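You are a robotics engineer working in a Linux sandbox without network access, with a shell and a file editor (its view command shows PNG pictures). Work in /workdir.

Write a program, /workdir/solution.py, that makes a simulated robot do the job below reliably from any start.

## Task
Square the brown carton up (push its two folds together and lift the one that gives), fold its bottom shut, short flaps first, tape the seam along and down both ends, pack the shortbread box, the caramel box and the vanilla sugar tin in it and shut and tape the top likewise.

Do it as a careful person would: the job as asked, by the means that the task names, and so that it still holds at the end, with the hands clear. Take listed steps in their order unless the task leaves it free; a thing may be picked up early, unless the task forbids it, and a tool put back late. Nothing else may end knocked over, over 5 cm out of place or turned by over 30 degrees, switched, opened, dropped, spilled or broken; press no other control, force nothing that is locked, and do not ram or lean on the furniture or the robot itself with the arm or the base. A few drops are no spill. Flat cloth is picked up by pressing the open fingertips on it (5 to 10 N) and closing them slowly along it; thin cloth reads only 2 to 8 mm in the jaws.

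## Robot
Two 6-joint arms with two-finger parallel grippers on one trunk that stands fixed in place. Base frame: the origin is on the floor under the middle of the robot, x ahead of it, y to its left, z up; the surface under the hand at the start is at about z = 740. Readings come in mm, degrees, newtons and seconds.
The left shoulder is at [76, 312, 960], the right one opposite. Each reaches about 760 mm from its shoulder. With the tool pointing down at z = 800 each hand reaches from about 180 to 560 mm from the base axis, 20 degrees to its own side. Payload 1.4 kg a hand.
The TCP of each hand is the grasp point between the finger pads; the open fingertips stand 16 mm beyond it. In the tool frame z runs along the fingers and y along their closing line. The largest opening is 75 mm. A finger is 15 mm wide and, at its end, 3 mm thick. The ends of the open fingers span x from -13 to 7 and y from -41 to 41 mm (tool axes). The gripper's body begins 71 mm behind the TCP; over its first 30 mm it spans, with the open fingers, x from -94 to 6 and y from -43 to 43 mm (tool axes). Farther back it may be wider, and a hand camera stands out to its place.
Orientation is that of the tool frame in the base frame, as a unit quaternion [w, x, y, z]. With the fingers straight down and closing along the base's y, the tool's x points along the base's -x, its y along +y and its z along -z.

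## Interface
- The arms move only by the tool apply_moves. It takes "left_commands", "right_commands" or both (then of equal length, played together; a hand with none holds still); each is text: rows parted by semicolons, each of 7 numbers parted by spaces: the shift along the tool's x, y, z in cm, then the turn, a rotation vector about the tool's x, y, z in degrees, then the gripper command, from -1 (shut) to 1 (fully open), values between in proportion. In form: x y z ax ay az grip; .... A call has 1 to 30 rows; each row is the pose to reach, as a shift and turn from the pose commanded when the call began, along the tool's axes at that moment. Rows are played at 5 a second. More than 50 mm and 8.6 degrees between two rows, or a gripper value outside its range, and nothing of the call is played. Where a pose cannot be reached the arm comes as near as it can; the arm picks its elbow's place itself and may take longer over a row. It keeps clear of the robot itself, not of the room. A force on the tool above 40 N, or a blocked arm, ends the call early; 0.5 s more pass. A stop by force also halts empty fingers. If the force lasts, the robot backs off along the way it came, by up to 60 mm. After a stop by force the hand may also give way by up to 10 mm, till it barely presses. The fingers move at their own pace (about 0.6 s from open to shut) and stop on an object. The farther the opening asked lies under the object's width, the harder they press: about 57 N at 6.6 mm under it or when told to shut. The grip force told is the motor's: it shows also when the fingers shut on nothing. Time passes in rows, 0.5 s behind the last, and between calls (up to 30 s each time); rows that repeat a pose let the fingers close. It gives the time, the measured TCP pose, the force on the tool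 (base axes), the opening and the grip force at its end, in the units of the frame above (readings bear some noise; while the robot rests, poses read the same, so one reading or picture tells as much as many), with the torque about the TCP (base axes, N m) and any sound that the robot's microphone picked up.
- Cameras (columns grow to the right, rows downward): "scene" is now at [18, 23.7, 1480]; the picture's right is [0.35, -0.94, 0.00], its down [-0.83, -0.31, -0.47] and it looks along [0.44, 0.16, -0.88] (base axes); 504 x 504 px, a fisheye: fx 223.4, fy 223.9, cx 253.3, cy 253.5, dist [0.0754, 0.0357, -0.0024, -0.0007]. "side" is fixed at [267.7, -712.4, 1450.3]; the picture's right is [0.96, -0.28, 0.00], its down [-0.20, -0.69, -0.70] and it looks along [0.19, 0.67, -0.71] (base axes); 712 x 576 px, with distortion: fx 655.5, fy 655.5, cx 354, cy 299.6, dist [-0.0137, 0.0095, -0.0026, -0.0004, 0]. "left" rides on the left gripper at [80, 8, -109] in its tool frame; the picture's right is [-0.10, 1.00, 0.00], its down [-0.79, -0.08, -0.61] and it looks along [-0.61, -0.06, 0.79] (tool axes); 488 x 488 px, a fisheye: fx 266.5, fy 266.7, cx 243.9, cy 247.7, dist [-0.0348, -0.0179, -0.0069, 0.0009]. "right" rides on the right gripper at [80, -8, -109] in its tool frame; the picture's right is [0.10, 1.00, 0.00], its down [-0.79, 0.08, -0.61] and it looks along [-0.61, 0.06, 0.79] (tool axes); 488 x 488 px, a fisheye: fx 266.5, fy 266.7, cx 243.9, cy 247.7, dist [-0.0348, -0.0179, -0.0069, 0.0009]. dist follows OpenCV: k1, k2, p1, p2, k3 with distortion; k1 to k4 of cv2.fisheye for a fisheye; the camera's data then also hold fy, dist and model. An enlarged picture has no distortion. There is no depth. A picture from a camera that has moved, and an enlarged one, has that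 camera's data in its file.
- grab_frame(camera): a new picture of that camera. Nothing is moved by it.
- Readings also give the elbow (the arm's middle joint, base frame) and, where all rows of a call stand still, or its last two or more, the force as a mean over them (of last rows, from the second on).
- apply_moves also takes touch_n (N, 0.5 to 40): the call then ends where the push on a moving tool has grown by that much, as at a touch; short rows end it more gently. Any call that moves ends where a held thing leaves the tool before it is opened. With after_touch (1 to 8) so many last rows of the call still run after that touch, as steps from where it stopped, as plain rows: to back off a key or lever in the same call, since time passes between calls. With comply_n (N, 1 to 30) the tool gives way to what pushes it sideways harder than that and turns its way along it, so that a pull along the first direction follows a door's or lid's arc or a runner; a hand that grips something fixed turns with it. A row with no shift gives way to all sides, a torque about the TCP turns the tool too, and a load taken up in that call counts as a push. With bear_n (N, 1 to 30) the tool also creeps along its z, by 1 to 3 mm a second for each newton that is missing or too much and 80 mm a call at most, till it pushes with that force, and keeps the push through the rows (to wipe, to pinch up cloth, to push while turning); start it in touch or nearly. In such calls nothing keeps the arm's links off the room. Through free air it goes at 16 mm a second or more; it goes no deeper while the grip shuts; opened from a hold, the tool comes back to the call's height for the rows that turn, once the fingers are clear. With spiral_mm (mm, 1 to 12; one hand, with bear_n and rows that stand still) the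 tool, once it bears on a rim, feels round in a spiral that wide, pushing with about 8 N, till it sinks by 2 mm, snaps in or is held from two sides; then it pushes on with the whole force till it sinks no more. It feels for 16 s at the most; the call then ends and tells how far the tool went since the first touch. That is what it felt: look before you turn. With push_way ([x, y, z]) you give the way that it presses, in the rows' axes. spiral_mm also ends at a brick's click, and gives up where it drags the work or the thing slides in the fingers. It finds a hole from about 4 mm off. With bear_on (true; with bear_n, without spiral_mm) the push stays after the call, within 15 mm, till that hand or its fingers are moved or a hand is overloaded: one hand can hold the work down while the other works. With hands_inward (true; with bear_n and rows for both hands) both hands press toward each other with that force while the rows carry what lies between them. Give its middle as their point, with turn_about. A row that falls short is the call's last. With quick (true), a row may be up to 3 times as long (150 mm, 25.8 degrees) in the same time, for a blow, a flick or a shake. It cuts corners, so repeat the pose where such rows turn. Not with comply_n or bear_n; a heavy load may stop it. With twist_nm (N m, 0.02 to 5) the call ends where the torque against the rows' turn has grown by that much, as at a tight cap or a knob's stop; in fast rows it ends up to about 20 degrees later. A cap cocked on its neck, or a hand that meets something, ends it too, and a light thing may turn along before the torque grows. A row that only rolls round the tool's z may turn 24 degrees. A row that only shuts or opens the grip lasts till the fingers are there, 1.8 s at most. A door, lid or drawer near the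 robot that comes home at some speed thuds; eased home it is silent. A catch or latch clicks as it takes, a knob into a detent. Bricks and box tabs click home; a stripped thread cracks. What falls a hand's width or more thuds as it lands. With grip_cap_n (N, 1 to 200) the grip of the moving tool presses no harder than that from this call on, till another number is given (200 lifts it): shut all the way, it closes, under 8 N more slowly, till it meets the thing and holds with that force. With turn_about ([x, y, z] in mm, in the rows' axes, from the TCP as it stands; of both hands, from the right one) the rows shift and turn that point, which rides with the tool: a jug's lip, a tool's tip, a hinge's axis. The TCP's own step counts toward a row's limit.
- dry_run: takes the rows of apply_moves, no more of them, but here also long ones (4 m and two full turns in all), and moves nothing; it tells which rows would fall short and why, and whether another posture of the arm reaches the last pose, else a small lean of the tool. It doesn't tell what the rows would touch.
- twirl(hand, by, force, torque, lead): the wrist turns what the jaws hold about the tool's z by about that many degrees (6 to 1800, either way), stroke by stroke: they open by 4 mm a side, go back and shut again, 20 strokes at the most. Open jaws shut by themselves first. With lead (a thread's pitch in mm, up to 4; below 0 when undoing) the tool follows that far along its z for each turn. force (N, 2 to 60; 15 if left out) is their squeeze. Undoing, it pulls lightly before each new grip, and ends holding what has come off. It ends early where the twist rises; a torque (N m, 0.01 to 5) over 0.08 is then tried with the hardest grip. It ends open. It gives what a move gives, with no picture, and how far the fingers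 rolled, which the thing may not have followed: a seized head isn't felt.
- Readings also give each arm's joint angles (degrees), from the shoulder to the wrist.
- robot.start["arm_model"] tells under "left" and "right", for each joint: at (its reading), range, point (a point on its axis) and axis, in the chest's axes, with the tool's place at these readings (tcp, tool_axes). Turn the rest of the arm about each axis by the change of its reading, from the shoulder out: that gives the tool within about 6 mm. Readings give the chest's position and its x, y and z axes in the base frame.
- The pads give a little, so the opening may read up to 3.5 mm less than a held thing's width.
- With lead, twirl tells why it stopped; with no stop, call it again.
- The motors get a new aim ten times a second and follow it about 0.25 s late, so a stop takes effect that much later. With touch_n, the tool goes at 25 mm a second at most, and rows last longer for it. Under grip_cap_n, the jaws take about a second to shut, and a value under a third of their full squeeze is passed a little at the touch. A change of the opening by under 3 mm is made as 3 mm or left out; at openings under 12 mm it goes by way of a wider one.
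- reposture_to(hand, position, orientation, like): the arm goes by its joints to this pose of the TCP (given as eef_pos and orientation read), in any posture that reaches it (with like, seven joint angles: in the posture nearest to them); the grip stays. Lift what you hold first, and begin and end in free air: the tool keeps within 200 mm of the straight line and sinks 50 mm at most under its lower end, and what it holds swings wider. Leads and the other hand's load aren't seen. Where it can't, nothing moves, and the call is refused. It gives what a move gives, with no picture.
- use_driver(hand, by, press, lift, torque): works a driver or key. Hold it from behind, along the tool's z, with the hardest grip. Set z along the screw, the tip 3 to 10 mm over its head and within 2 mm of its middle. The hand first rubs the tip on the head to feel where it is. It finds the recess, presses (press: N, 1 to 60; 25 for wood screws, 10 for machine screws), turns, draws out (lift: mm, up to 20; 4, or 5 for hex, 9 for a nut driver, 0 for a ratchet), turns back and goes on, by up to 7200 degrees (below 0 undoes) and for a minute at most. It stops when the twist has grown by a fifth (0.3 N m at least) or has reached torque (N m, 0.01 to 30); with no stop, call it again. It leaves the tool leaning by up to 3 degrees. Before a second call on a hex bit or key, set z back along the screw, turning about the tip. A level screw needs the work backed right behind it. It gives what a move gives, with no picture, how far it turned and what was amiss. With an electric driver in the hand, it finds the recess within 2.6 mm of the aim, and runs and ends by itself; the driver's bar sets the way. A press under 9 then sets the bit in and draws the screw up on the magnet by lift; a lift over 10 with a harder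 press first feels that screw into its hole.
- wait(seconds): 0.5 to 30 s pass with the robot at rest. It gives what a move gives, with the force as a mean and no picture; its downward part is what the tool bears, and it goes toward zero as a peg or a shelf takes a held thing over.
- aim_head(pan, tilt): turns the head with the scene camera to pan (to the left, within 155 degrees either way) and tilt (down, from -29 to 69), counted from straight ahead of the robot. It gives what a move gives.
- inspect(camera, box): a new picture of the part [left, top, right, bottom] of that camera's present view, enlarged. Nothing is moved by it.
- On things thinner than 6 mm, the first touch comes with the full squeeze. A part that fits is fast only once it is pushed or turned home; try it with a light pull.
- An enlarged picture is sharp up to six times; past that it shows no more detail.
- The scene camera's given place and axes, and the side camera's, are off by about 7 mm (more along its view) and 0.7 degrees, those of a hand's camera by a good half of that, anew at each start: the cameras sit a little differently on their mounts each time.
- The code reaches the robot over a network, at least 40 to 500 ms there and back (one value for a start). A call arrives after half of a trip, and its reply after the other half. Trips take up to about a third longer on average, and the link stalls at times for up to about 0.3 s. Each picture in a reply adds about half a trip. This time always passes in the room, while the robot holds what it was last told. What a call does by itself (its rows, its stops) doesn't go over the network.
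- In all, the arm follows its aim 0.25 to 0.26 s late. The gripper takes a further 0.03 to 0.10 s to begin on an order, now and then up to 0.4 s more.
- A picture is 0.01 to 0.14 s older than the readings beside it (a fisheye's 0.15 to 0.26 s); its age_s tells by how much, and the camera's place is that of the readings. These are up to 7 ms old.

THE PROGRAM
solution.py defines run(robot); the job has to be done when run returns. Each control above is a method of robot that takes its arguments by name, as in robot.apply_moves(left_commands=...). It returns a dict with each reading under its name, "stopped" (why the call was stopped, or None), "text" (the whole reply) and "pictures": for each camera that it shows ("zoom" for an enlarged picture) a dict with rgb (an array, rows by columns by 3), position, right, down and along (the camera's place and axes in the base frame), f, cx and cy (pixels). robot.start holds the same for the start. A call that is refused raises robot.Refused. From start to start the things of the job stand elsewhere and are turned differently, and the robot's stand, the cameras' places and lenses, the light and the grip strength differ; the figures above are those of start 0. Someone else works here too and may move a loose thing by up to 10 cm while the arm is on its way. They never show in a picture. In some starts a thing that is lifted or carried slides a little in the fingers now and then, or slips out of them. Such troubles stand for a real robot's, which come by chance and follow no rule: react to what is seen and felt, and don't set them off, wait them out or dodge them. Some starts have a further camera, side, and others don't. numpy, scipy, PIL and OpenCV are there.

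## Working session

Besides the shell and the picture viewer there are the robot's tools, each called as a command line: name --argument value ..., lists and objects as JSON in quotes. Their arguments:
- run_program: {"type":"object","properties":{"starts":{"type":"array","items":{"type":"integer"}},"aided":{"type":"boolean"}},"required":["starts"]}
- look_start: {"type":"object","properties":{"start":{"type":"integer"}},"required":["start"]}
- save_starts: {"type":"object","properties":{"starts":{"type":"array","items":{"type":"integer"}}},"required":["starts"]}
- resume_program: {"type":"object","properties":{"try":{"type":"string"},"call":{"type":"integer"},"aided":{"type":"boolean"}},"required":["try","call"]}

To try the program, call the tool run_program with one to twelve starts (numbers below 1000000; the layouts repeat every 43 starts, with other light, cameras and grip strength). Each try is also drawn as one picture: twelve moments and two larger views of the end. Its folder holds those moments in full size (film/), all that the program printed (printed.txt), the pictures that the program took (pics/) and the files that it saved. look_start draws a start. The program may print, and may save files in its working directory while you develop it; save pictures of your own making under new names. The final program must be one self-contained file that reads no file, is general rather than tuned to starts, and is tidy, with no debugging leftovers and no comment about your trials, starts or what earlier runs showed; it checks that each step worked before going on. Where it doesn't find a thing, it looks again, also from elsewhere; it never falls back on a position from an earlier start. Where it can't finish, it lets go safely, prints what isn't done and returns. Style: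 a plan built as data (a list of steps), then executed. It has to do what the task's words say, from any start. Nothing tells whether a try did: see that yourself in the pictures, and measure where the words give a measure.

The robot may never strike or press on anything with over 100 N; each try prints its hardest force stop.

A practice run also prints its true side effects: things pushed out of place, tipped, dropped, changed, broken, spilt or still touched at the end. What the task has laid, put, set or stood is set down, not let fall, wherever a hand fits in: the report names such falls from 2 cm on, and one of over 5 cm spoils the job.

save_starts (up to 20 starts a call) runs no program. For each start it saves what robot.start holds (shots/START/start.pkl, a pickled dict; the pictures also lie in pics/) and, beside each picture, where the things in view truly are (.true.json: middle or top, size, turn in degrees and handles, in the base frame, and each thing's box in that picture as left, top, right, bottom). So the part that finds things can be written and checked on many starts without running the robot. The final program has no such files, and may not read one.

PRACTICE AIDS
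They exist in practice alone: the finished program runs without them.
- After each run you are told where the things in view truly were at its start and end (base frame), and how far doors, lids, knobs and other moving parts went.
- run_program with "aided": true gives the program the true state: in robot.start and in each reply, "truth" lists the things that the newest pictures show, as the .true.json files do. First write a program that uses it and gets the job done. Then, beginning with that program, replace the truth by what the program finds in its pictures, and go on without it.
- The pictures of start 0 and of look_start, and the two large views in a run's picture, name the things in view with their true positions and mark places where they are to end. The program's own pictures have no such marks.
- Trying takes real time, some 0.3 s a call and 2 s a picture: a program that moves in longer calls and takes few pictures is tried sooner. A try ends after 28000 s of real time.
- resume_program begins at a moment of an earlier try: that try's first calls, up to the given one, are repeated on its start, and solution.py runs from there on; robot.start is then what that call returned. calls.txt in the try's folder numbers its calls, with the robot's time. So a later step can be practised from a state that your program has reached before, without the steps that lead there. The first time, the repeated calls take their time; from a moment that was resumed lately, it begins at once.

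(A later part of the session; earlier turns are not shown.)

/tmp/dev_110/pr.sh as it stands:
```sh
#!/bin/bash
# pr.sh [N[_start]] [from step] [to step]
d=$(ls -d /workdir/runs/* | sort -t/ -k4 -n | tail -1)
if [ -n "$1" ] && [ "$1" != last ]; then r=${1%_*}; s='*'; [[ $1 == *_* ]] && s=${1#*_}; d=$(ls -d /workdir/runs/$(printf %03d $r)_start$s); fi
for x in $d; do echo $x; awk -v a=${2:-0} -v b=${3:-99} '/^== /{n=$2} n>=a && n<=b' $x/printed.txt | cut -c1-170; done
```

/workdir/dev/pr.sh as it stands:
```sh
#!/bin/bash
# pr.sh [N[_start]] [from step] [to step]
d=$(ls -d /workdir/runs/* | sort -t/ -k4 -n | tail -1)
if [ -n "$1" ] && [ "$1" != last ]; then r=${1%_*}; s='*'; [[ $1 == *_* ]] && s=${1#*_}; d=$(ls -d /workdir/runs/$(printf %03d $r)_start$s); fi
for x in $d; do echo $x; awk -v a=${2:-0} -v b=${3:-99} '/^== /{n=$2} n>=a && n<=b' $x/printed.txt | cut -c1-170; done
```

```bash
cd /workdir/dev; cat strokes.py
```

```text
# ---------------------------------------------------------------- the carton
#
# A standing carton's frame lies in the middle of its walls' upper rim, with x along the seam to the
# robot's left. Its sides count from there: 0 left end, 1 near side, 2 right end, 3 far side.
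# A lying carton's frame lies on the table under its middle, with x from its open end away.

HALF = (112.0, 76.5)
WALL, FLAP, CARD = 101.0, 75.0, 3.0
TALL, SHORT = WALL + FLAP + 0.5, WALL + CARD
PINCH_OPENING, PINCH_RADIUS = 64.0, 52.0
FINGERS = np.array([(x, side * y, z) for x, y, z in ((-4, 3, TIP), (7, 3, TIP), (-50, 15, -34), (7, 15, -34))
                    for side in (1, -1)])


def hinge(carton, side):
    """A frame on the middle of a flap's crease: x outward, y along the crease."""
    return (carton * Pose(R=turn(Z, 90 * side))).along(HALF[side % 2], 0, 0)


def on_flap(crease, angle, radius, along=0.0):
    return crease.at(-radius * sin(angle), along, radius * cos(angle))


def flap_panel(side, angle):
    crease, half = hinge(Pose(), side).along(0.5, 0, 1.5 * (side % 2)), HALF[1 - side % 2] - 1.5
    return crease.at(0, -half, 0), 2 * half * crease.R[:, 1], on_flap(crease, angle, FLAP) - crease.p


def carton_panels(flaps, height, skew=90):
    walls = [(crease.at(1.5, -half, 0), 2 * half * crease.R[:, 1], -height * Z)
             for side in range(4) for crease, half in [(hinge(Pose(), side), HALF[1 - side % 2] + 1.5)]]
    shear = np.array([X, (cos(skew), sin(skew), 0), Z])
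    return [np.array(panel) @ shear for panel in walls + [flap_panel(side, angle) for side, angle in enumerate(flaps)]]


def tube_panels(skew, length=TALL + FLAP):
    """The lying, open carton, with its ends' walls raised to an angle."""
    rise = 2 * HALF[1] * vec(0, -cos(skew), sin(skew))
    corners = [vec(-length / 2, y, 3) for y in (HALF[0], -HALF[0])]
    corners += [corners[1] + rise, corners[0] + rise]
    return [(a, b - a, length * X) for a, b in zip(corners, corners[1:] + corners[:1])]


def ground(carton):
    """The frame on the table under a standing carton, with x away from the robot."""
    return flat_pose(*carton.p[:2], TABLE, carton.yaw - 90)


def finger(flat, along, y, z, lean, tilt):
    """Shut fingers beside a lying carton, leaning their tips to its left and forward."""
    return tip_at(flat.at(along, y, z), flat.R @ turn(Y, -tilt) @ turn(X, lean) @ DOWN)


def drag_strokes(flat, goal, along, tilt):
    """Slides the flat carton under a fingertip of each hand."""
    way = unit(goal.p - flat.p)
    return {hand: [Key(finger(frame, along, 110 * s - 75, z, -20 * s, tilt), push * (0.7 * pull * way - Z))
                   for frame, z, push, pull in ((flat, 60, 0, 0), (flat, 15, 0, 0), (flat, 3, 4, 0), (goal, 3, 4, 1),
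                                                (goal, 3, 2, 0), (goal, 60, 0, 0))] for hand, s in SIGN.items()}


def beside_fold(flat, hand, gap, z, along, tilt):
    return finger(flat, along, *((HALF[0] + gap, z, -22) if hand == "left" else (-265 - gap, z, 0)), tilt)


def squeeze_keys(flat, along, tilt, push, angle, lean=0):
    """A fingertip against each fold of the carton, when its right wall has risen to an angle."""
    y, z = -112 - 152 * cos(angle), (152 - angle / 4) * sin(angle)
    return {"left": Key(finger(flat, along, 111 + angle / 20, 0, -22 - angle / 12, tilt),
                        -push * flat.R[:, 1] - (3 + push / 6) * Z),
            "right": Key(finger(flat, along, y, z, lean, tilt), push * flat.R[:, 1] - max(0, 2 - angle) * Z)}


def squeeze_strokes(flat, along, tilt):
    """Pushes the flat carton's folds together and follows the right one up."""
    rows = [squeeze_keys(flat, along, tilt, *row) for row in (
        (3, 0), (9, 1), (16, 4), (4, 45), (3, 60, -3), (3, 75, -6), (2, 85, -9), (2, 95, -10))]
    rows += [{"left": finger(flat, along, 118, 4, -30, tilt), "right": finger(flat, along, y, z, 0, tilt)}
             for y, z in ((-170, 135), (-205, 132), (-250, 150))]
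    return {hand: [beside_fold(flat, hand, -25, 60, along, tilt)] + [row[hand] for row in rows] for hand in HANDS}


def overturn_strokes(tube, skew, shift, along, tilt):
    """Raises the leaning walls by their crest and tips them over so far that they spring back to square.

    The left hand keeps the carton from sliding until the crest can be pressed down.
    """
    def crest(angle, slid, out=0.0, push=0.0, pin=0.0):
        point = tube.at(along, -112 - slid - 150 * cos(angle), 4 + 150 * sin(angle))
        R = tube.R @ turn(Y, -tilt) @ turn(X, np.interp(angle, (50, 95), (0, -42))) @ DOWN
        force = tube.R @ (push * vec(0, sin(angle), cos(angle)) + pin * vec(0, cos(angle), -sin(angle)))
        return Key(Pose(point - R @ vec(0, 7 + out, -14), R), force, point)

    def foot(y, z, lean=-30, push=0.0):
        return Key(finger(tube, along, y, z, lean, tilt), -push * tube.R[:, 1])

    left = [foot(135, 50), foot(124, 10), foot(117, 6)]
    right = [Key(crest(skew, 0, 25).pose.moved(50 * Z)), crest(skew, 0, 25), crest(skew, 0, 5)]
    for angle, share, push, pin in ((50, 0.1, 1.5, 0), (70, 0.5, 2.5, 0), (88, 1, 3, 1), (100, 1, 3, 7)):
        if angle > skew + 5 or pin > 1:
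            left.append(foot(111 - share * shift, 7, min(-30, -0.45 * angle), push / sin(angle) + 0.5))
            right.append(crest(angle, share * shift, 0, push, pin))
    over = [crest(angle, shift, out, push, pin) for angle, out, push, pin in (
        (112, 0, 2.5, 6), (128, 0, 3, 4), (115, 0, 1, 0), (100, 0, 0, 0), (88, 0, 0, 0), (85, 40, 0, 0))]
    return {"left": left, "right": right}, foot(135 - shift, 90, -45), over


def laid(height):
    """A standing carton's frame in that of the same carton lying on its near side."""
    return Pose(((FLAP - height) / 2, 0, HALF[1] + 1.5), aim(-X, Y))


def tipped(carton, height, angle):
    """A standing carton tipped about the lower edge of its near side."""
    return carton.turned(carton.R[:, 0], -angle, carton.at(0, HALF[1] + 1.5, -height))


def raising(lying, goal, height, bend, sag):
    """From lying to standing at a goal: rows of the carton's pose, the pinched flap's outward bend and the push down on it.

    The carton hangs with its foot nearly under the fingers; it is carried so, set down and then turned about its foot.
    To spare the wrist, the flap is bent outward at the start and may sag inward at the end.
    """
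    risen, top = tipped(lying * laid(height), height, -90), math.degrees(math.atan2(height + PINCH_RADIUS, 2 * HALF[1]))
    return [(tipped(risen.blend(goal, share), height, 90 - angle).moved(lift * Z), flap, push)
            for angle, share, lift, flap, push in (
                (0, 0, 0, bend, 0), (top / 2, 0, 2, max(12, bend - 24), 0), (top - 11, 1, 18, 24, 0), (top - 10, 1, 5, 24, 1),
                (top + 6, 1, 7, 14, 2.5), (top / 2 + 47, 1, 6, 6 - sag / 2, 2), (90, 1, 1, -sag, 2))]


def flap_grip(carton, side, facing, roll, along, bend=0.0, flap=None):
    """The tool pinching a flap: facing one way along the crease, leaning along it by roll, and bent outward.

    The flap is bent as far as the tool, unless an angle is given for it.
    """
    point = on_flap(hinge(carton, side), -(bend if flap is None else flap), PINCH_RADIUS, along)
    return Pose(point, hinge(carton, side).R @ turn(Y, bend) @ turn(X, roll) @ aim(-Z, facing * Y))


def pinch_stroke(path, side, grip):
    """Comes on to a flap, pinches it and carries the carton along a path."""
    (start, bend, _), balls = path[0], hand_balls(PINCH_OPENING)[:14]
    reaching = flap_grip(start, side, *grip, bend, 0)
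    centres = hinge(start, side).local(reaching.at(balls[:, :3]))
    depth = FLAP - np.min((centres[:, 2] - balls[:, 3])[(centres[:, 0] < 0) & (np.abs(centres[:, 1]) < HALF[0] + 10)])
    outside = reaching.moved((depth + 16) * start.R[:, 2])
    keys = [Key(flap_grip(pose, side, *grip, flap), -push * Z) for pose, flap, push in path]
    return [outside.moved(60 * (1 - start.R[2, 2]) * Z), outside, reaching, *keys,
            keys[-1].pose.moved(50 * Z - 22 * keys[-1].pose.R[:, 2])]


def pull_stroke(carton, goal, side, grip):
    """Pinches an upright flap and slides the standing carton to a goal."""
    return pinch_stroke([(carton, 0, 0), (goal, 0, 0), (goal, 0, 2)], side, grip)


def tow_stroke(carton, goal, spot, push, heading, tilt):
    """Presses on a spot of the carton's top and takes it along to a goal."""
    way = unit(goal.at(*spot, 0) - carton.at(*spot, 0))
    return [Key(finger(pose.along(*spot, 0).turned(Z, heading - 90), 0, 0, z, 0, tilt), share * push * (0.25 * pull * way - Z))
            for pose, z, share, pull in ((carton, 80, 0, 0), (carton, 35, 0, 0), (carton, 5, 1, 0), (goal, 5, 1, 1))]


def rolling(start, goal, follow):
    """The tall carton rolled away from the robot on to its far side: rows of its middle and of how far the hands have turned.

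    Start and goal lie on the table under its middle, with x forward.
    The hands follow it up to an angle; then its edge is set down and the table turns it the rest of the way.
    """
    def posed(angle, share, lift):
        forward = up * (sin(angle) - 1) - ahead * cos(angle)
        middle = share * forward * X + (ahead * sin(angle) + up * cos(angle) + lift) * Z
        return start.blend(goal, share) * Pose(middle, turn(Y, angle)), min(angle, follow)

    ahead, up, last = HALF[1] + 1.5, TALL / 2, min(follow, 80)
    return [posed(*row) for row in ((0, 0, 0), (8, 0, 10), (last / 2, 0.45, 14), (last, 1, 12), (last, 1, 0),
                                    (45 + last / 2, 1, -2), (90, 1, -4))]


def clamp_stroke(hand, path, roll, lean, tilt):
    """One hand's part in clamping the carton's ends between the fingertips and taking it along a path."""
    s = SIGN[hand]

    def key(row, gap, push, lift=0.0):
        pose, turned = row
        seam = pose.R[:, 1]
        R = np.column_stack([cross(seam, Z), seam, Z]) @ turn(Y, turned - tilt) @ turn(X, -s * lean) @ turn(Z, s * roll)
        return Key(tip_at(pose.at(12, s * (HALF[0] + 4 + gap), 18) + lift * Z, R @ DOWN), -s * push * seam)

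    return [key(path[0], 40, 0, 40), key(path[0], 14, 0), key(path[0], 0, 2), *(key(row, 0, 7) for row in path),
            key(path[-1], 3, 0, 4), key(path[-1], 35, 0, 25)]


def fold_stroke(carton, side, first, roll, tilt, slope):
    """Folds a flap from an angle by pressing down, first on its rim with a slope of the shut fingers, then with their tips.

    The hand is rolled about itself and tilted along the crease; it leans inward as far as the slope asks.
    A short flap is bent past level; over a long one the hand rises to clear the other.
    """
    crease, long = hinge(carton, side), side % 2
    R = turn(X, tilt) @ turn(Z, roll) @ aim(-Z, X)
    slopes = np.radians(np.arange(120))
    reach = -FINGERS @ R.T @ np.array([np.sin(slopes), 0 * slopes, np.cos(slopes)])
    own = np.argmax(reach[4:].max(0) >= reach[:4].max(0))
    end, root = FINGERS[reach[:4, own].argmax()], FINGERS[4 + reach[4:, own].argmax()]
    R = turn(Y, slope - own) @ R
    flank = end + 22 * (root - end) / np.linalg.norm((R @ (root - end))[::2])
    along = np.clip(R[1] @ (end - vec(-25, 0, -60)), -45, 45)
    angles = [first - 5, first - 5, first, max(first + 5, 14), max(first + 8, 38), 90 - slope]
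    if long:
        rows = zip(angles + [76, 84, 90, 93], (0, 0, 16, 16, 14, 12, 12, 13, 13, 15), [25, -2] + [0] * 8, [0] * 6 + [10, 20, 24, 24])
    else:
        rows = zip(angles + [82, 92, 108, 124], (0, 0, 12, 12, 7, 6, 6, 6, 7, 7), [25, -2] + [0] * 8, [0] * 10)
    keys = []
    for angle, push, lift, rise in rows:
        axes = turn(Y, rise) @ R
        if angle <= 90 - slope:
            touching, radius = flank, FLAP
        else:
            touching, radius = min(FINGERS[:4], key=lambda corner: axes @ corner @ vec(cos(angle), 0, sin(angle))), 53
        point = on_flap(crease, angle, radius, along + R[1] @ (touching - end)) + (lift + CARD * long) * Z
        keys.append(Key(Pose(point - crease.R @ axes @ touching, crease.R @ axes), -push * Z, point))
    return keys


def crimp_stroke(carton, side, facing, tilt, along):
    """Presses a half-folded short flap into the carton with one fingertip, while the other comes down outside the wall."""
    crease = hinge(carton, side)
    R = crease.R @ turn(X, -facing * tilt) @ aim(-Z, facing * Y)
    return [Key(tip_at(crease.at(-inset, facing * along, up), R), -push * Z)
            for inset, up, push in ((5, 85, 0), (5, 35, 0), (5, 0, 4), (9, -30, 6))]


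# ---------------------------------------------------------------- the tape gun
#
# Its frame has x from the handle to the roller and z up as it lies on its side.

GUN_WEIGHT, GUN_CENTRE = 4.3, vec(35, 0, 0)
GUN_BALLS = np.array([(a, -20, 0, 17) for a in range(-140, -10, 25)]
                     + [(39 + 32 * cos(t), 6 + 32 * sin(t), c, 24) for t in range(0, 360, 45) for c in (-8, 8)]
                     + [(a, b, c, 14) for a, b in ((100, -35), (125, -35), (140, -49)) for c in (-16, 16)], float)


def gun_grip(lean, working=True):
    """The tool on the handle, in the gun's frame; for work its camera looks toward the roll."""
    return Pose((-48 if working else -55, -20, 0), turn(Y, -lean) @ aim(-Z, X if working else -X))


def reaching(pose):
    return [pose.along(0, 0, -65), pose]


def gun_balls(grip):
    return [np.column_stack([grip.local(GUN_BALLS[:, :3]), GUN_BALLS[:, 3]])]


def gun_at(carton, along, up, slant):
    """The gun over the seam's line, with its roller at a place and its handle rising at a slant."""
    R = turn(Y, -slant) @ np.column_stack([-X, Z, Y])
    return carton * Pose(vec(along, 0, up) - R @ GUN_ROLLER, R)


def tape_stroke(carton, grip, places):
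    """Keys from rows of the roller's place, the slant and the pushes along the seam and down."""
    return [Key(gun_at(carton, along, up, slant) * grip, carton.R @ vec(forward, 0, -down), carton.at(along, 0, up))
            for along, up, slant, forward, down in places]


def up_the_end(push):
    return (-150, -55, 110, 0, 0), (-123, -55, 110, 0, 0), (-123, -55, 110, push, 0), (-123, -5, 105, push, 0)


def down_the_end(push):
    return (124, -8, 38, 0, 0), (123, -8, 38, -push, 0), (123, -58, 38, -push, 1)


def cutting(slant):
    return (123, -58, 48, -6, 1), (123, -58, slant, -5, 0)


ON_TO_THE_TOP = (-122, 12, 95, 2, 0), (-110, 22, 85, 0, 0), (-98, 19, 80, 0, 1), (-92, 16, 80, 1, 5), (-55, 16, 80, 1, 7)
ALONG_THE_SEAM = (-20, 16, 65, 1, 7), (20, 16, 50, 1, 7), (60, 16, 42, 1, 7), (95, 16, 38, 1, 7)
OVER_THE_EDGE = (110, 16, 38, 1, 5), (117, 14, 38, 1, 3), (123, 6, 38, 0, 2)
OFF_THE_END = (126, -58, 55, 0, 0), (150, -50, 55, 0, 0), (160, 40, 55, 0, 0)
PIN_OPENING = 42.0


def hold_stroke(carton, pitch, yaw):
    """Presses both long flaps down near the left end, with a fingertip on each."""
    R = carton.R @ turn(Z, yaw) @ turn(Y, 90 - pitch) @ aim(-Z, X)
    return [Key(Pose(carton.at(75, 0, up) - R @ vec(5, 0, TIP), R), -push * Z)
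            for up, push in ((75, 0), (45, 0), (25, 8), (8, 15), (4, 18))]


def pin_stroke(carton, roll, lean, heading):
    """Pins the carton to the table with both fingertips, and draws it toward the roller."""
    R = carton.R @ turn(Z, heading) @ turn(Y, lean) @ turn(Z, roll) @ DOWN
    return [Key(tip_at(carton.at(70, -55, up), R), carton.R @ vec(pull, 0, -push))
            for up, push, pull in ((45, 0, 0), (12, 0, 0), (7, 18, 0), (7, 18, 3))]


# ---------------------------------------------------------------- the goods
#
# Their frames lie in their middles, with x along their length.

GRIP_DEPTH = 22.0


def goods_grip(size, ahead, facing, pitch=0, tilt=0, twist=0):
    """The tool on a box's long sides, some way ahead of its middle, with the camera facing one of its ends.

    A tilt or twist across the box is gone once the fingers have shut: the box turns to lie flat between them.
    """
    return tip_at(vec(facing * ahead, 0, size[2] / 2 - GRIP_DEPTH + abs(tilt) / 7),
                  turn(Z, twist) @ turn(X, tilt) @ turn(Y, pitch) @ aim(-Z, facing * X))


def goods_balls(size, grip):
    centres = np.outer(np.linspace(-1, 1, 5) * (size[0] / 2 - 18), X)
    return np.column_stack([grip.local(centres), np.full(5, math.hypot(*size[1:]) / 2 - 3)])


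def lane_stroke(carton, size, lane, facing, lean):
    """Lowers a box lengthwise on to one side of the floor.

    The hand weaves, so that first its heel and then its camera pass the short flaps, and tilts away from the wall.
    """
    end, tilt = 2 * CARD + size[2] - GRIP_DEPTH + 3.5, math.copysign(8, lane)
    keys = [tip_at(carton.at(facing * ahead, share * lane, up - SHORT),
                   carton.R @ turn(X, share * tilt - lean * (up > 150)) @ aim(-Z, facing * X))
            for ahead, share, up in ((12, 0, 202 + size[2] - GRIP_DEPTH), (12, 0, 165), (12, 0, 105), (6, 0.6, 90), (-12, 1, 78),
                                     (-12, 1, 56), (-3, 1, end + 8), (-3, 1, end))]
    return keys + [Key(keys[-1], -3 * Z)]


def top_stroke(carton, size, base, lean):
    """Lays a box crosswise on the others, out of the short flaps' way; the near flap passes between hand and camera."""
    end = 2 * CARD + base + size[2] - GRIP_DEPTH
    keys = [tip_at(carton.at(0, 24, up - SHORT), carton.R @ turn(X, -lean * (up > 150)) @ aim(-Z, Y))
            for up in (204 + size[2] - GRIP_DEPTH, 165, 125, end + 8, end)]
    return keys + [Key(keys[-1], -3 * Z)]
```

```bash
cd /workdir/dev; cat dbg.py; cat q.sh; ls /workdir/runs | tail -20; ./sheet.py 111_13 751,754,756,757 2 600
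```

```text
# ======================= dev only
np.set_printoptions(precision=1, suppress=True, linewidth=200)
TRUTH = {}; CALLS=[0]; FRAME=[Pose()]
def fm(v,n=0): return '('+' '.join('%.*f'%(n,x) for x in v)+')'
_call=Rig.call
def _counted(self,name,**a):
    r=_call(self,name,**a); CALLS[0]+=1
    for t in r.get('truth') or []: TRUTH[t['name'].replace('brown carton ', '').replace('brown ','')] = t
    if r.get('stopped') and 'touch_n' not in a: print('   !stop',CALLS[0],str(r['stopped'])[:70]); show(self,'',st=True)
    for l in r['text'].split('\n'):
        if any(w in l for w in ('out of reach','leant','slid','slip','left the')) or l.startswith('heard') and set(l[6:].replace(',',' ').split())-{'rip'}: print('   !',CALLS[0],l[:130])
    return r
Rig.call=_counted
def show(rig, tag='', hands=HANDS, st=False):
    s = '%-7s' % (tag,); F=FRAME[0]
    for h in hands:
        p = rig.pose(h)
        s += ' %s%s F%s' % (h[0].upper(), fm(F.local(p.at(0,0,16))), fm(rig.force(h)@F.R))
        if 0.3<rig.opening(h)<74: s+=' o%.1f'%rig.opening(h)
    print(s, end='' if st else '\n')
    if st: state('',keys=st)
def state(tag='', keys=True):
    T=TRUTH; s = ' <%s> ' % tag
    if 'carton' in T: s += 'c%s y%.0f t%s ' % (fm(FRAME[0].local(T['carton']['centre'])), T['carton']['yaw'], T['carton']['tilt'])
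    for k in sorted(T, key=lambda k: k.split()[::-1]):
        if 'now' in T[k]:
            n=''.join(w[0] for w in k.split()[:2])
            if (keys is True and (abs(T[k]['now'])>2 and n not in('bw','rw') or n=='lw')) or (keys is not True and n in keys): s += '%s=%.0f ' % (n, T[k]['now'])
    print(s)
def ctruth():
    """middle of the walls; x toward the left wall, y toward the back wall"""
    g=lambda n:vec(*TRUTH[n]['centre'])
    l,r=g('left wall'),g('right wall'); c=(l+r)/2; x=unit(l-r); y=g('back wall')-g('carton'); y=unit(y-x*(x@y))
    return Pose(c,np.column_stack([x,y,np.cross(x,y)]))
def gtruth():
    g=TRUTH['red tape gun']; c=vec(*g['centre']); h=vec(*g['handles'][0])-c
    return flat_pose(*c, math.degrees(math.atan2(-h[1],-h[0]))-10.4)
SIDE=[None]
def side(rig,point,size):
    if SIDE[0] is None:
        try: SIDE[0]=View(rig.call('grab_frame',camera='side')['pictures']['side'])
        except Exception: SIDE[0]=False
    v=SIDE[0]
    if not v: return
    uv=v.project(np.array(point,float)); r=size/2*v.f[0]/np.linalg.norm(point-v.pose.p)
    rig.call('inspect',camera='side',box=[int(a) for a in (max(0,uv[0]-r*1.23),max(0,uv[1]-r),min(712,uv[0]+r*1.23),min(576,uv[1]+r))])
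def ck(job,name):
    import pickle,base64,io,zlib
    rig=job.rig; job.bench.edges=None if name[0]!='!' else job.bench.edges; keep=rig.robot,rig.now; rig.robot=rig.now=None
    if rig.head is not None: rig.head.rgb=None
    G=globals()
    class P(pickle.Pickler):
        def persistent_id(self,o): return o.__name__ if isinstance(o,type) and G.get(o.__name__) is o and o.__module__==__name__ else None
    b=io.BytesIO(); P(b).dump((CALLS[0],FRAME[0],job)); rig.robot,rig.now=keep
    open('ck_%s.txt'%name,'w').write("{'calls':%d,'data':%r}"%(CALLS[0],base64.b64encode(zlib.compress(b.getvalue())).decode()))
def boot(robot):
    import pickle,base64,io,zlib
    if 'RESUME' not in globals(): return Job(robot)
    G=globals()
    class U(pickle.Unpickler):
        def persistent_load(self,n): return G[n]
    CALLS[0],FRAME[0],old=U(io.BytesIO(zlib.decompress(base64.b64decode(RESUME['data'])))).load()
    job=Job(robot)
    for new,o in ((job.rig,old.rig),(job.bench,old.bench),(job,old)):
        new.__dict__.update({k:v for k,v in o.__dict__.items() if k not in('rig','bench','robot','now')})
    return job
def struth(H):
    c=ctruth(); x=c.R[:,0]*(1 if c.R[1,0]>0 else -1)
    return flat_pose(*c.p[:2],740+H,math.degrees(math.atan2(x[1],x[0])))
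_find=Bench.find; _fit=fit; SC=[]; QUIET=[False]
def fit(*a,**k):
    r=_fit(*a,**k); SC.append(r[0]); return r
def _f(self,name,cands,shift,swing,hand=None):
    SC.clear(); P,k=_find(self,name,cands,shift,swing,hand); T=None; n=len(cands); extra=''
    try:
        if name=='carton':
            f=self.forms[k]; extra='sk%.0f %s'%(f.skew,'' if f.flaps else 'lying')
            if f.flaps: T=struth(f.size)
            else: c=TRUTH['carton']; T=flat_pose(*c['centre'][:2],740,wrap(c['yaw']+90,180))
        elif name=='tape gun': T=gtruth()
    except KeyError: pass
    if not QUIET[0] or len(SC)>n: print('  see %s %s sc %.2f%s %s'%(name[:9],fm([*P.p[:2],P.yaw]),max(SC[-n:]),' (retry %.2f)'%max(SC[:n]) if len(SC)>n else '',extra), '' if T is None else 'err '+fm([*(P.p-T.p)[:2],wrap(P.yaw-T.yaw,180)],1))
    return P,k
Bench.find=_f
def spy(cls,name):
    f=getattr(cls,name); depth=spy.depth
    def g(self,*a,**k):
        depth[0]+=1
        try: r=f(self,*a,**k)
        finally: depth[0]-=1
        if depth[0]==0 and not QUIET[0]: print('  plan',name,str(('%.0f'%r[0],r[1],*[list(x) for x in r[2:]]) if isinstance(r,tuple) else r).replace(' | z 0.00 0.00 1.00',''))
        return r
    setattr(cls,name,g)
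spy.depth=[0]
for n in('crimping','folding','taping','sealing_place','overturning','clamping','raising','rolling','parking','packing_place','relaying','towing','pulling','squeezing'): spy(Planner,n)
def tip_angle():
    c=ctruth(); return c
def cstate(tag=''):
    c=ctruth(); x=c.R[:,0]; f=cross(x,Z); print('   <%s> mid%s head %.0f roll %.0f ang %.0f lw %.0f'%(tag,fm(c.p),math.degrees(math.atan2(x[1],x[0])),math.degrees(math.asin(x[2])),math.degrees(math.atan2(c.R[:,1]@f,c.R[2,1])),TRUTH['left wall']['now']))

def gun_err(job):
    """true gun in the frame of the believed gun: centre shift, dip and yaw of the handle"""
    g=TRUTH['red tape gun']; P=job.rig.pose('right')*job.held['right'][1].inv()
    c=P.local(g['centre']); h=unit(P.local(g['handles'][0])-c); h0=unit((-93,-17,0))
    R=Rotation.align_vectors([h],[h0])[0].as_matrix()
    return 'dc%s rot%s droller%s'%(fm(c),fm(rotvec(R)),fm(Pose(c,R).at(GUN_ROLLER)-GUN_ROLLER))
def roller(job):
    G=job.rig.pose('right')*job.held['right'][1].inv(); C=job.bench.carton; d=-G.R[:,0]@C.R
    return 'roller%s slant %.0f F%s'%(fm(C.local(G.at(GUN_ROLLER))),math.degrees(math.atan2(d[2],d[0])),fm(job.rig.force('right')@C.R))

def drive(robot,first=0,last=99):
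    import time,traceback
    job=boot(robot)
    for number,(what,step,*arguments) in list(enumerate(PLAN))[first:last]:
        for job.attempt in range(ATTEMPTS):
            print('== %d %s [%d] call %d t %.0f cpu %.0f'%(number,what,job.attempt,CALLS[0],job.rig.now['clock'],time.process_time()))
            try:
                step(job,*arguments); break
            except (Trouble,robot.Refused) as trouble:
                print('TROUBLE',trouble,'@',[f.name for f in traceback.extract_tb(trouble.__traceback__)][1:]); state()
                try: job.recover()
                except (Trouble,robot.Refused) as t2: print('TROUBLE in recover',t2)
        else:
            print('GAVE UP'); return job
        e=job.bench.edges; ck(job,str(number+1)); job.bench.edges=e
    print('FINISHED'); return job
#!/bin/bash
# q.sh run from to : compact log
/workdir/dev/pr.sh $1 $2 $3 | tail -n +2 | grep -v "^   sq\|plant\|${X:-zzzz}" | awk '{ if ($0!=prev) print; prev=$0 }' | sed 's/ sk90 / /; s/bb=90 fb=90 lb=9. rb=9. //; s/np.float64//g; s/ cpu.*//' | cut -c1-${W:-140}
100_start2
101_start2
102_start0
103_start0
104_start0
105_start2
106_start2
107_start0
108_start0
109_start0
110_start0
110_start14
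110_start2
110_start4
111_start13
111_start14
111_start2
111_start9
112_start9
113_start9
/workdir/runs/111_start13 4 (1200, 1200)
```

View /tmp/a.png

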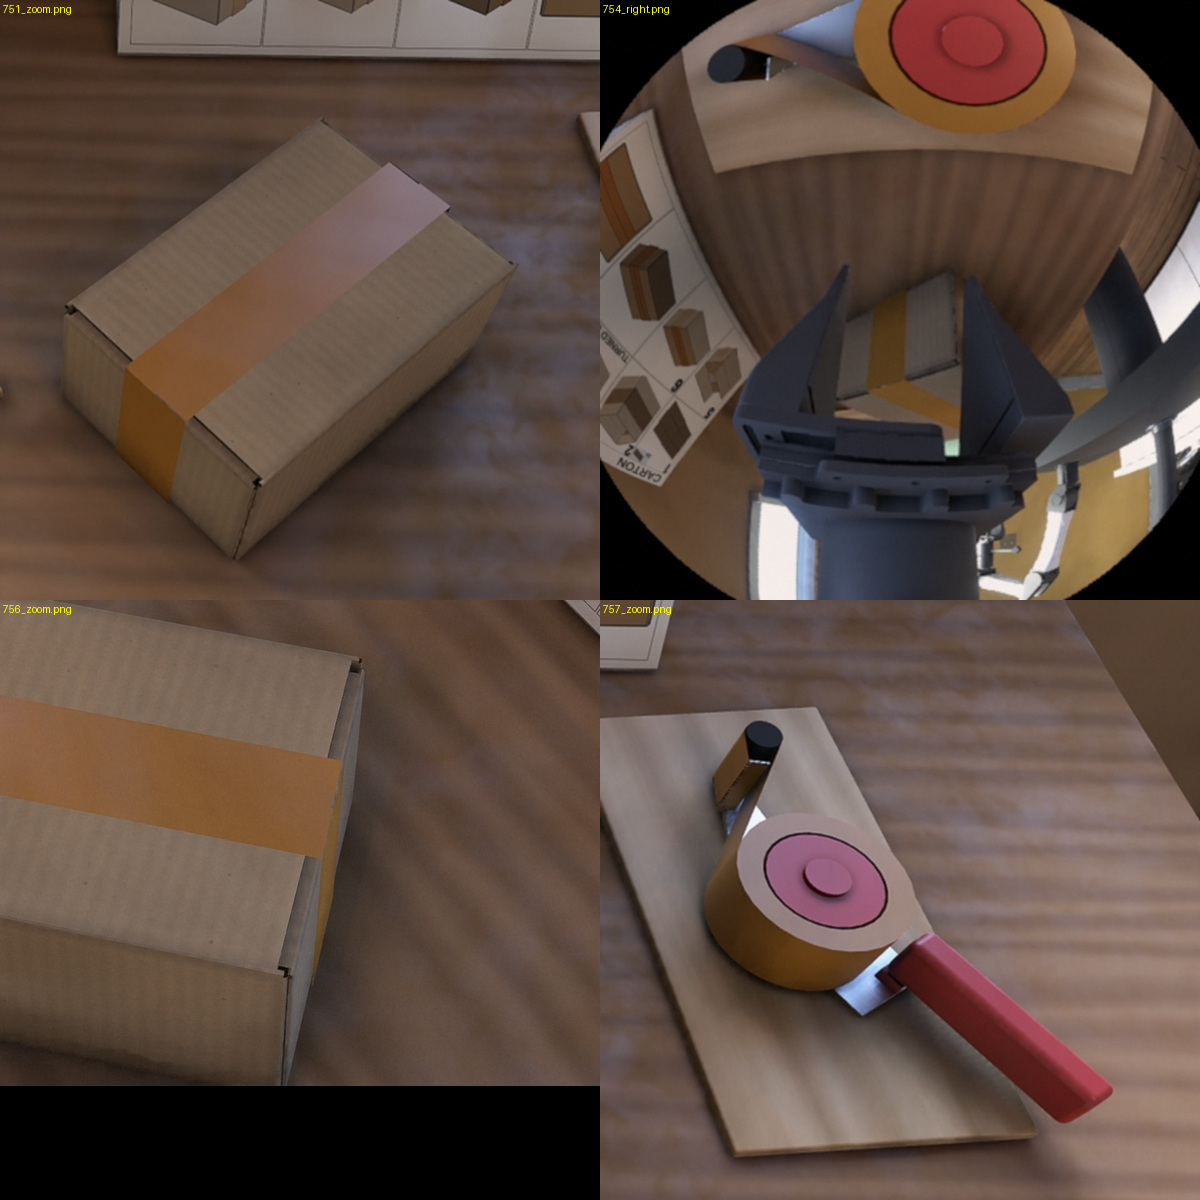

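```bash
cd /workdir/dev; ls /workdir/runs/111_start13 /workdir/runs/111_start13/film | head -80; W=170 ./q.sh 111_13 21 25
```

```text
/workdir/runs/111_start13:
calls.txt
ck_1.txt
ck_10.txt
ck_11.txt
ck_12.txt
ck_13.txt
ck_14.txt
ck_15.txt
ck_16.txt
ck_17.txt
ck_18.txt
ck_19.txt
ck_2.txt
ck_20.txt
ck_21.txt
ck_22.txt
ck_23.txt
ck_24.txt
ck_25.txt
ck_26.txt
ck_3.txt
ck_4.txt
ck_5.txt
ck_6.txt
ck_7.txt
ck_8.txt
ck_9.txt
film
film.png
pics
printed.txt
solution.py

/workdir/runs/111_start13/film:
00_0s.png
01_47s.png
02_138s.png
03_187s.png
04_304s.png
05_607s.png
06_758s.png
07_1014s.png
08_1172s.png
09_1341s.png
10_1856s.png
11_2018s.png
== 21 fold the top's near long flap [0] call 575 t 1547
  plan taping ('11', (15, (50, 0), (180, 60, -55)))
  plan folding ('15', ('right', 0, 30, 22))
  plan folding ('15', ('right', 45, 15, 22))
  plan folding ('15', ('right', 0, 30, 22))
  see carton (483 -217 129) sc 0.44  err (1.2 1.7 -0.0)
   !stop 581 stopped (right hand): the force on the tool passed its limit at 40 N (
        L(202 561 982) F(0 0 0) R(483 -269 851) F(-0 0 4) <> c(544 -169 792) y-50 t90 bt=83 ft=-6 lt=89 rt=89 lw=90 
folded  R(483 -269 851) F(-0 0 4) <> c(544 -169 792) y-50 t90 bt=83 ft=-6 lt=89 rt=89 lw=90 
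  see carton (487 -215 130) sc 0.30  err (0.2 3.6 0.0)
   rest (85, 42, 85, -2) 90
 <> c(545 -169 792) y-49 t90 bt=44 ft=-6 lt=86 rt=87 lw=90 
  plan taping ('12', (15, (50, 0), (180, 60, -55)))
  plan folding ('15', ('right', 0, 30, 22))
  plan folding ('10', ('right', 45, 0, 22))
  plan folding ('15', ('right', 0, 30, 22))
  see carton (487 -215 130) sc 0.39  err (0.2 3.6 0.0)
folded  R(489 -269 856) F(0 0 3) <> c(545 -169 792) y-49 t90 bt=78 ft=-6 lt=89 rt=89 lw=90 
  see carton (487 -215 131) sc 0.29  err (0.3 3.6 0.1)
   rest (85, 42, 85, -2) 90
 <> c(545 -168 792) y-49 t90 bt=44 ft=-6 lt=86 rt=87 lw=90 
TROUBLE the flap does not stay down @ ['fold']
 <> c(545 -168 792) y-49 t90 bt=44 ft=-6 lt=86 rt=87 lw=90 
  see carton (487 -215 131) sc 0.37  err (0.3 3.6 0.1)
== 21 fold the top's near long flap [1] call 600 t 1633
  plan taping ('12', (15, (50, 0), (180, 60, -55)))
  plan folding ('15', ('right', 0, 30, 22))
  plan folding ('10', ('right', 45, 0, 22))
  plan folding ('15', ('right', 0, 30, 22))
  see carton (490 -219 131) sc 0.38  err (3.0 0.1 0.1)
folded  R(483 -272 855) F(-0 -1 4) <> c(545 -168 792) y-49 t90 bt=77 ft=-6 lt=89 rt=89 lw=90 
   ! 608 right hand out of reach, approached as far as the arm can: row 6 (row 6: joint 4 at its end (1 is at the shoulder); short by 8.0 m
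  see carton (489 -214 131) sc 0.34 (retry 0.28)  err (1.1 4.1 0.3)
   rest (85, 40, 85, -2) 90
 <> c(546 -168 792) y-49 t90 bt=44 ft=-6 lt=86 rt=87 lw=90 
  plan taping ('12', (15, (50, 0), (180, 60, -55)))
  plan folding ('15', ('right', 0, 30, 22))
  plan folding ('10', ('right', 45, 0, 22))
  plan folding ('15', ('right', 0, 30, 22))
  see carton (491 -218 131) sc 0.34  err (3.3 0.0 0.3)
folded  R(466 -269 841) F(-4 -1 17) <> c(546 -168 792) y-49 t90 bt=90 ft=-6 lt=90 rt=90 lw=90 
  see carton (503 -216 136) sc 0.36  err (3.2 0.2 -0.0)
   rest (85, 52, 85, -2) 90
 <> c(554 -161 792) y-44 t90 bt=53 ft=-6 lt=87 rt=87 lw=90 
== 22 fold the top's far long flap [0] call 621 t 1735
  plan taping ('-50', None)
  plan sealing_place [465.0 -150.0 844.0 | x -0.64 0.77 0.00]
  plan pulling ('15', ('left', 3, (1, -50, 50.0)))
  see carton (503 -216 136) sc 0.38  err (3.2 0.2 -0.0)
  see carton (462 -158 131) sc 0.40  err (-1.4 3.6 0.0)
  plan taping ('12', (15, (50, 0), (180, 60, -55)))
  plan folding ('15', ('right', 60, 15, 22))
  see carton (462 -158 131) sc 0.36  err (-0.7 3.6 0.0)
folded  R(463 -108 842) F(1 1 13) <> c(521 -111 792) y-49 t90 bt=59 ft=90 lt=90 rt=90 lw=90 
  see carton (460 -156 131) sc 0.49  err (-2.6 5.6 0.3)
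   rest (85, 52, 85, 54) 90
 <> c(521 -111 792) y-49 t90 bt=53 ft=53 lt=87 rt=87 lw=90 
== 23 tape the top along and down both ends [0] call 639 t 1813
  plan taping ('12', (15, (50, 0), (180, 60, -55)))
  see tape gun (469 -538 31) sc 0.75  err (-2.4 2.9 -0.3)
  plan parking ('15', ([468.6 -538.1 778.0 | x 0.86 0.51 0.00],))
  see tape gun (471 -542 31) sc 0.71  err (-0.5 -1.2 -0.3)
  plan taping ('12', (15, (50, 0), (180, 60, -55)))
  see carton (466 -161 131) sc 0.42  err (2.8 0.1 0.3)
  plan taping ('12', (15, (50, 0), (180, 60, -55)))
  see carton (466 -161 131) sc 0.45  err (2.8 0.1 0.3)
hold    L(410 -100 845) F(-1 1 14) o24.8
 <> c(521 -111 792) y-49 t90 bt=90 ft=90 lt=90 rt=90 lw=90 
   at (83 2 1)
    grip 0.79 moved (2 2)
   ! 661 heard: rip, snap, rip, rip
   roll (-123, -5, 105, 5, 0) rsrr roller(-119 3 -11) slant 106 F(-6 -0 -5)
   roll (-55, 16, 80, 1, 7) rr roller(-48 1 14) slant 81 F(-1 0 4)
    grip 0.78 moved (0 0)
   roll (95, 16, 38, 1, 7) rrrrrrr roller(96 2 13) slant 39 F(-2 1 3)
    grip 0.82 moved (0 0)
   roll (123, 6, 38, 0, 2)  roller(127 5 -6) slant 39 F(-1 2 -3)
   roll (123, -8, 38, -7, 0) r roller(120 3 -6) slant 37 F(7 0 -2)
   ! 676 heard: rip, snap, rip
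   roll (123, -58, 38, -7, 1) rsr roller(120 7 -59) slant 37 F(7 1 -2)
   ! 677 heard: rip, rip, snap
   roll (123, -58, 57, -5, 0) rrs roller(122 -5 -51) slant 56 F(6 -0 -3)
   roll (160, 40, 55, 0, 0)  roller(157 -1 39) slant 54 F(-0 0 -6)
    grip 0.79 moved (1 0)
  see carton (466 -161 131) sc 0.43  err (2.8 0.1 0.3)
   orange [0.35, 0.64, 0.32]
   orange [0.49, 1.26, 0.47]
   orange [0.18, 0.92, 0.16]
== 24 put the tape gun back [0] call 695 t 1985
  see tape gun (468 -539 31) sc 0.74  err (-1.6 3.3 0.3)
  see tape gun (473 -536 29) sc 0.67  err (2.7 5.9 -1.3)
    grip 0.22 moved (14 9)
  see tape gun (499 -516 9) sc 0.72  err (-1.6 4.9 0.5)
== 25 take the hands clear [0] call 712 t 2017
FINISHED
```

```bash
cd /workdir/dev; grep -n "roll (" /workdir/runs/110_start0/printed.txt | cut -c1-150; echo; grep -n "roll (" /workdir/runs/111_start13/printed.txt | cut -c1-150 | head -12; grep -n GUN_ROLLER things.py; ls /workdir/runs/111_start13/pics | tail -8; for r in 110_start4 110_start14 111_start2 111_start14 111_start9 110_start2; do echo $r; grep  "roll (" /workdir/runs/$r/printed.txt | awk '{printf "%s ", $7}'; echo; done
```

```text
77:   roll (-123, -5, 105, 5, 0) rr roller(-120 4 -11) slant 107 F(-8 -2 -5)
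78:   roll (-55, 16, 80, 1, 7) rrr roller(-48 2 15) slant 81 F(-1 -1 4)
80:   roll (95, 16, 38, 1, 7) rrrrrrr roller(96 1 14) slant 39 F(-3 1 1)
82:   roll (123, 6, 38, 0, 2)  roller(130 -1 -1) slant 39 F(1 -2 -4)
83:   roll (123, -8, 38, -7, 0) r roller(103 15 -2) slant 34 F(6 1 -3)
84:   roll (123, -58, 38, -7, 1) r roller(102 19 -56) slant 34 F(6 1 -3)
86:   roll (123, -58, 57, -5, 0) s roller(108 5 -53) slant 54 F(7 1 -2)
87:   roll (160, 40, 55, 0, 0)  roller(159 -1 39) slant 55 F(-2 0 -6)
234:   roll (-123, -5, 105, 5, 0) rsrr roller(-123 3 -10) slant 106 F(-4 -0 -6)
235:   roll (-55, 16, 80, 1, 7) rrr roller(-47 3 13) slant 81 F(-1 -1 5)
237:   roll (95, 16, 38, 1, 7) rrrrrrrr roller(98 1 12) slant 39 F(-1 -0 2)
239:   roll (123, 6, 38, 0, 2)  roller(126 5 -7) slant 39 F(1 -1 -3)
240:   roll (123, -8, 38, -7, 0) r roller(112 7 -4) slant 36 F(8 -1 -4)
242:   roll (123, -58, 38, -7, 1) rsr roller(112 10 -58) slant 36 F(6 -2 -3)
244:   roll (123, -58, 57, -5, 0) s roller(115 1 -53) slant 55 F(5 1 -5)
245:   roll (160, 40, 55, 0, 0)  roller(157 -1 38) slant 54 F(-1 1 -6)

142:   roll (-123, -5, 105, 5, 0) rr roller(-123 4 -11) slant 106 F(-6 -1 -5)
143:   roll (-55, 16, 80, 1, 7) rrr roller(-51 0 16) slant 81 F(-2 -0 4)
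145:   roll (95, 16, 38, 1, 7) rrrrrrrr roller(94 -0 15) slant 38 F(-1 -1 2)
147:   roll (123, 6, 38, 0, 2)  roller(125 1 -1) slant 39 F(-0 0 -3)
148:   roll (123, -8, 38, -7, 0) r roller(117 3 -6) slant 37 F(6 -2 -3)
149:   roll (123, -58, 38, -7, 1) r roller(107 11 -57) slant 35 F(6 1 -3)
151:   roll (123, -58, 57, -5, 0) s roller(111 2 -53) slant 54 F(6 -2 -3)
152:   roll (160, 40, 55, 0, 0)  roller(158 -2 40) slant 54 F(-1 0 -6)
397:   roll (-123, -5, 105, 5, 0) rsrr roller(-119 3 -11) slant 106 F(-6 -0 -5)
398:   roll (-55, 16, 80, 1, 7) rr roller(-48 1 14) slant 81 F(-1 0 4)
400:   roll (95, 16, 38, 1, 7) rrrrrrr roller(96 2 13) slant 39 F(-2 1 3)
402:   roll (123, 6, 38, 0, 2)  roller(127 5 -6) slant 39 F(-1 2 -3)
19:GUN_HUB, GUN_ROLLER, GUN_HANDLE = vec(38.5, 6, 24), vec(143, -52, 0), block((63, 9, 16), (-85, -20, 0))
21:GUN = Shape(GUN_HANDLE, np.vstack([GUN_ROLL, ring(GUN_ROLLER + 27 * Z, 11, 2), Shape(GUN_HANDLE).wire[::2]]))
757_zoom.json
757_zoom.png
760_right.json
760_right.png
767_right.json
767_right.png
773_zoom.json
773_zoom.png
110_start4
rr rrr rrrrrrrr roller(127 r r s roller(157 
110_start14

111_start2
rr rrr rrrrrrr roller(127 r r s roller(159 
111_start14
rr rrr rrrrrrrr roller(127 r roller(97 roller(95 roller(93 s roller(158 r rrr rrrrrrr roller(125 r r s roller(157 
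111_start9

110_start2
rr roller(-112 roller(113 roller(121 roller(68 roller(67 roller(52 roller(53 roller(68 roller(64 roller(158 
```

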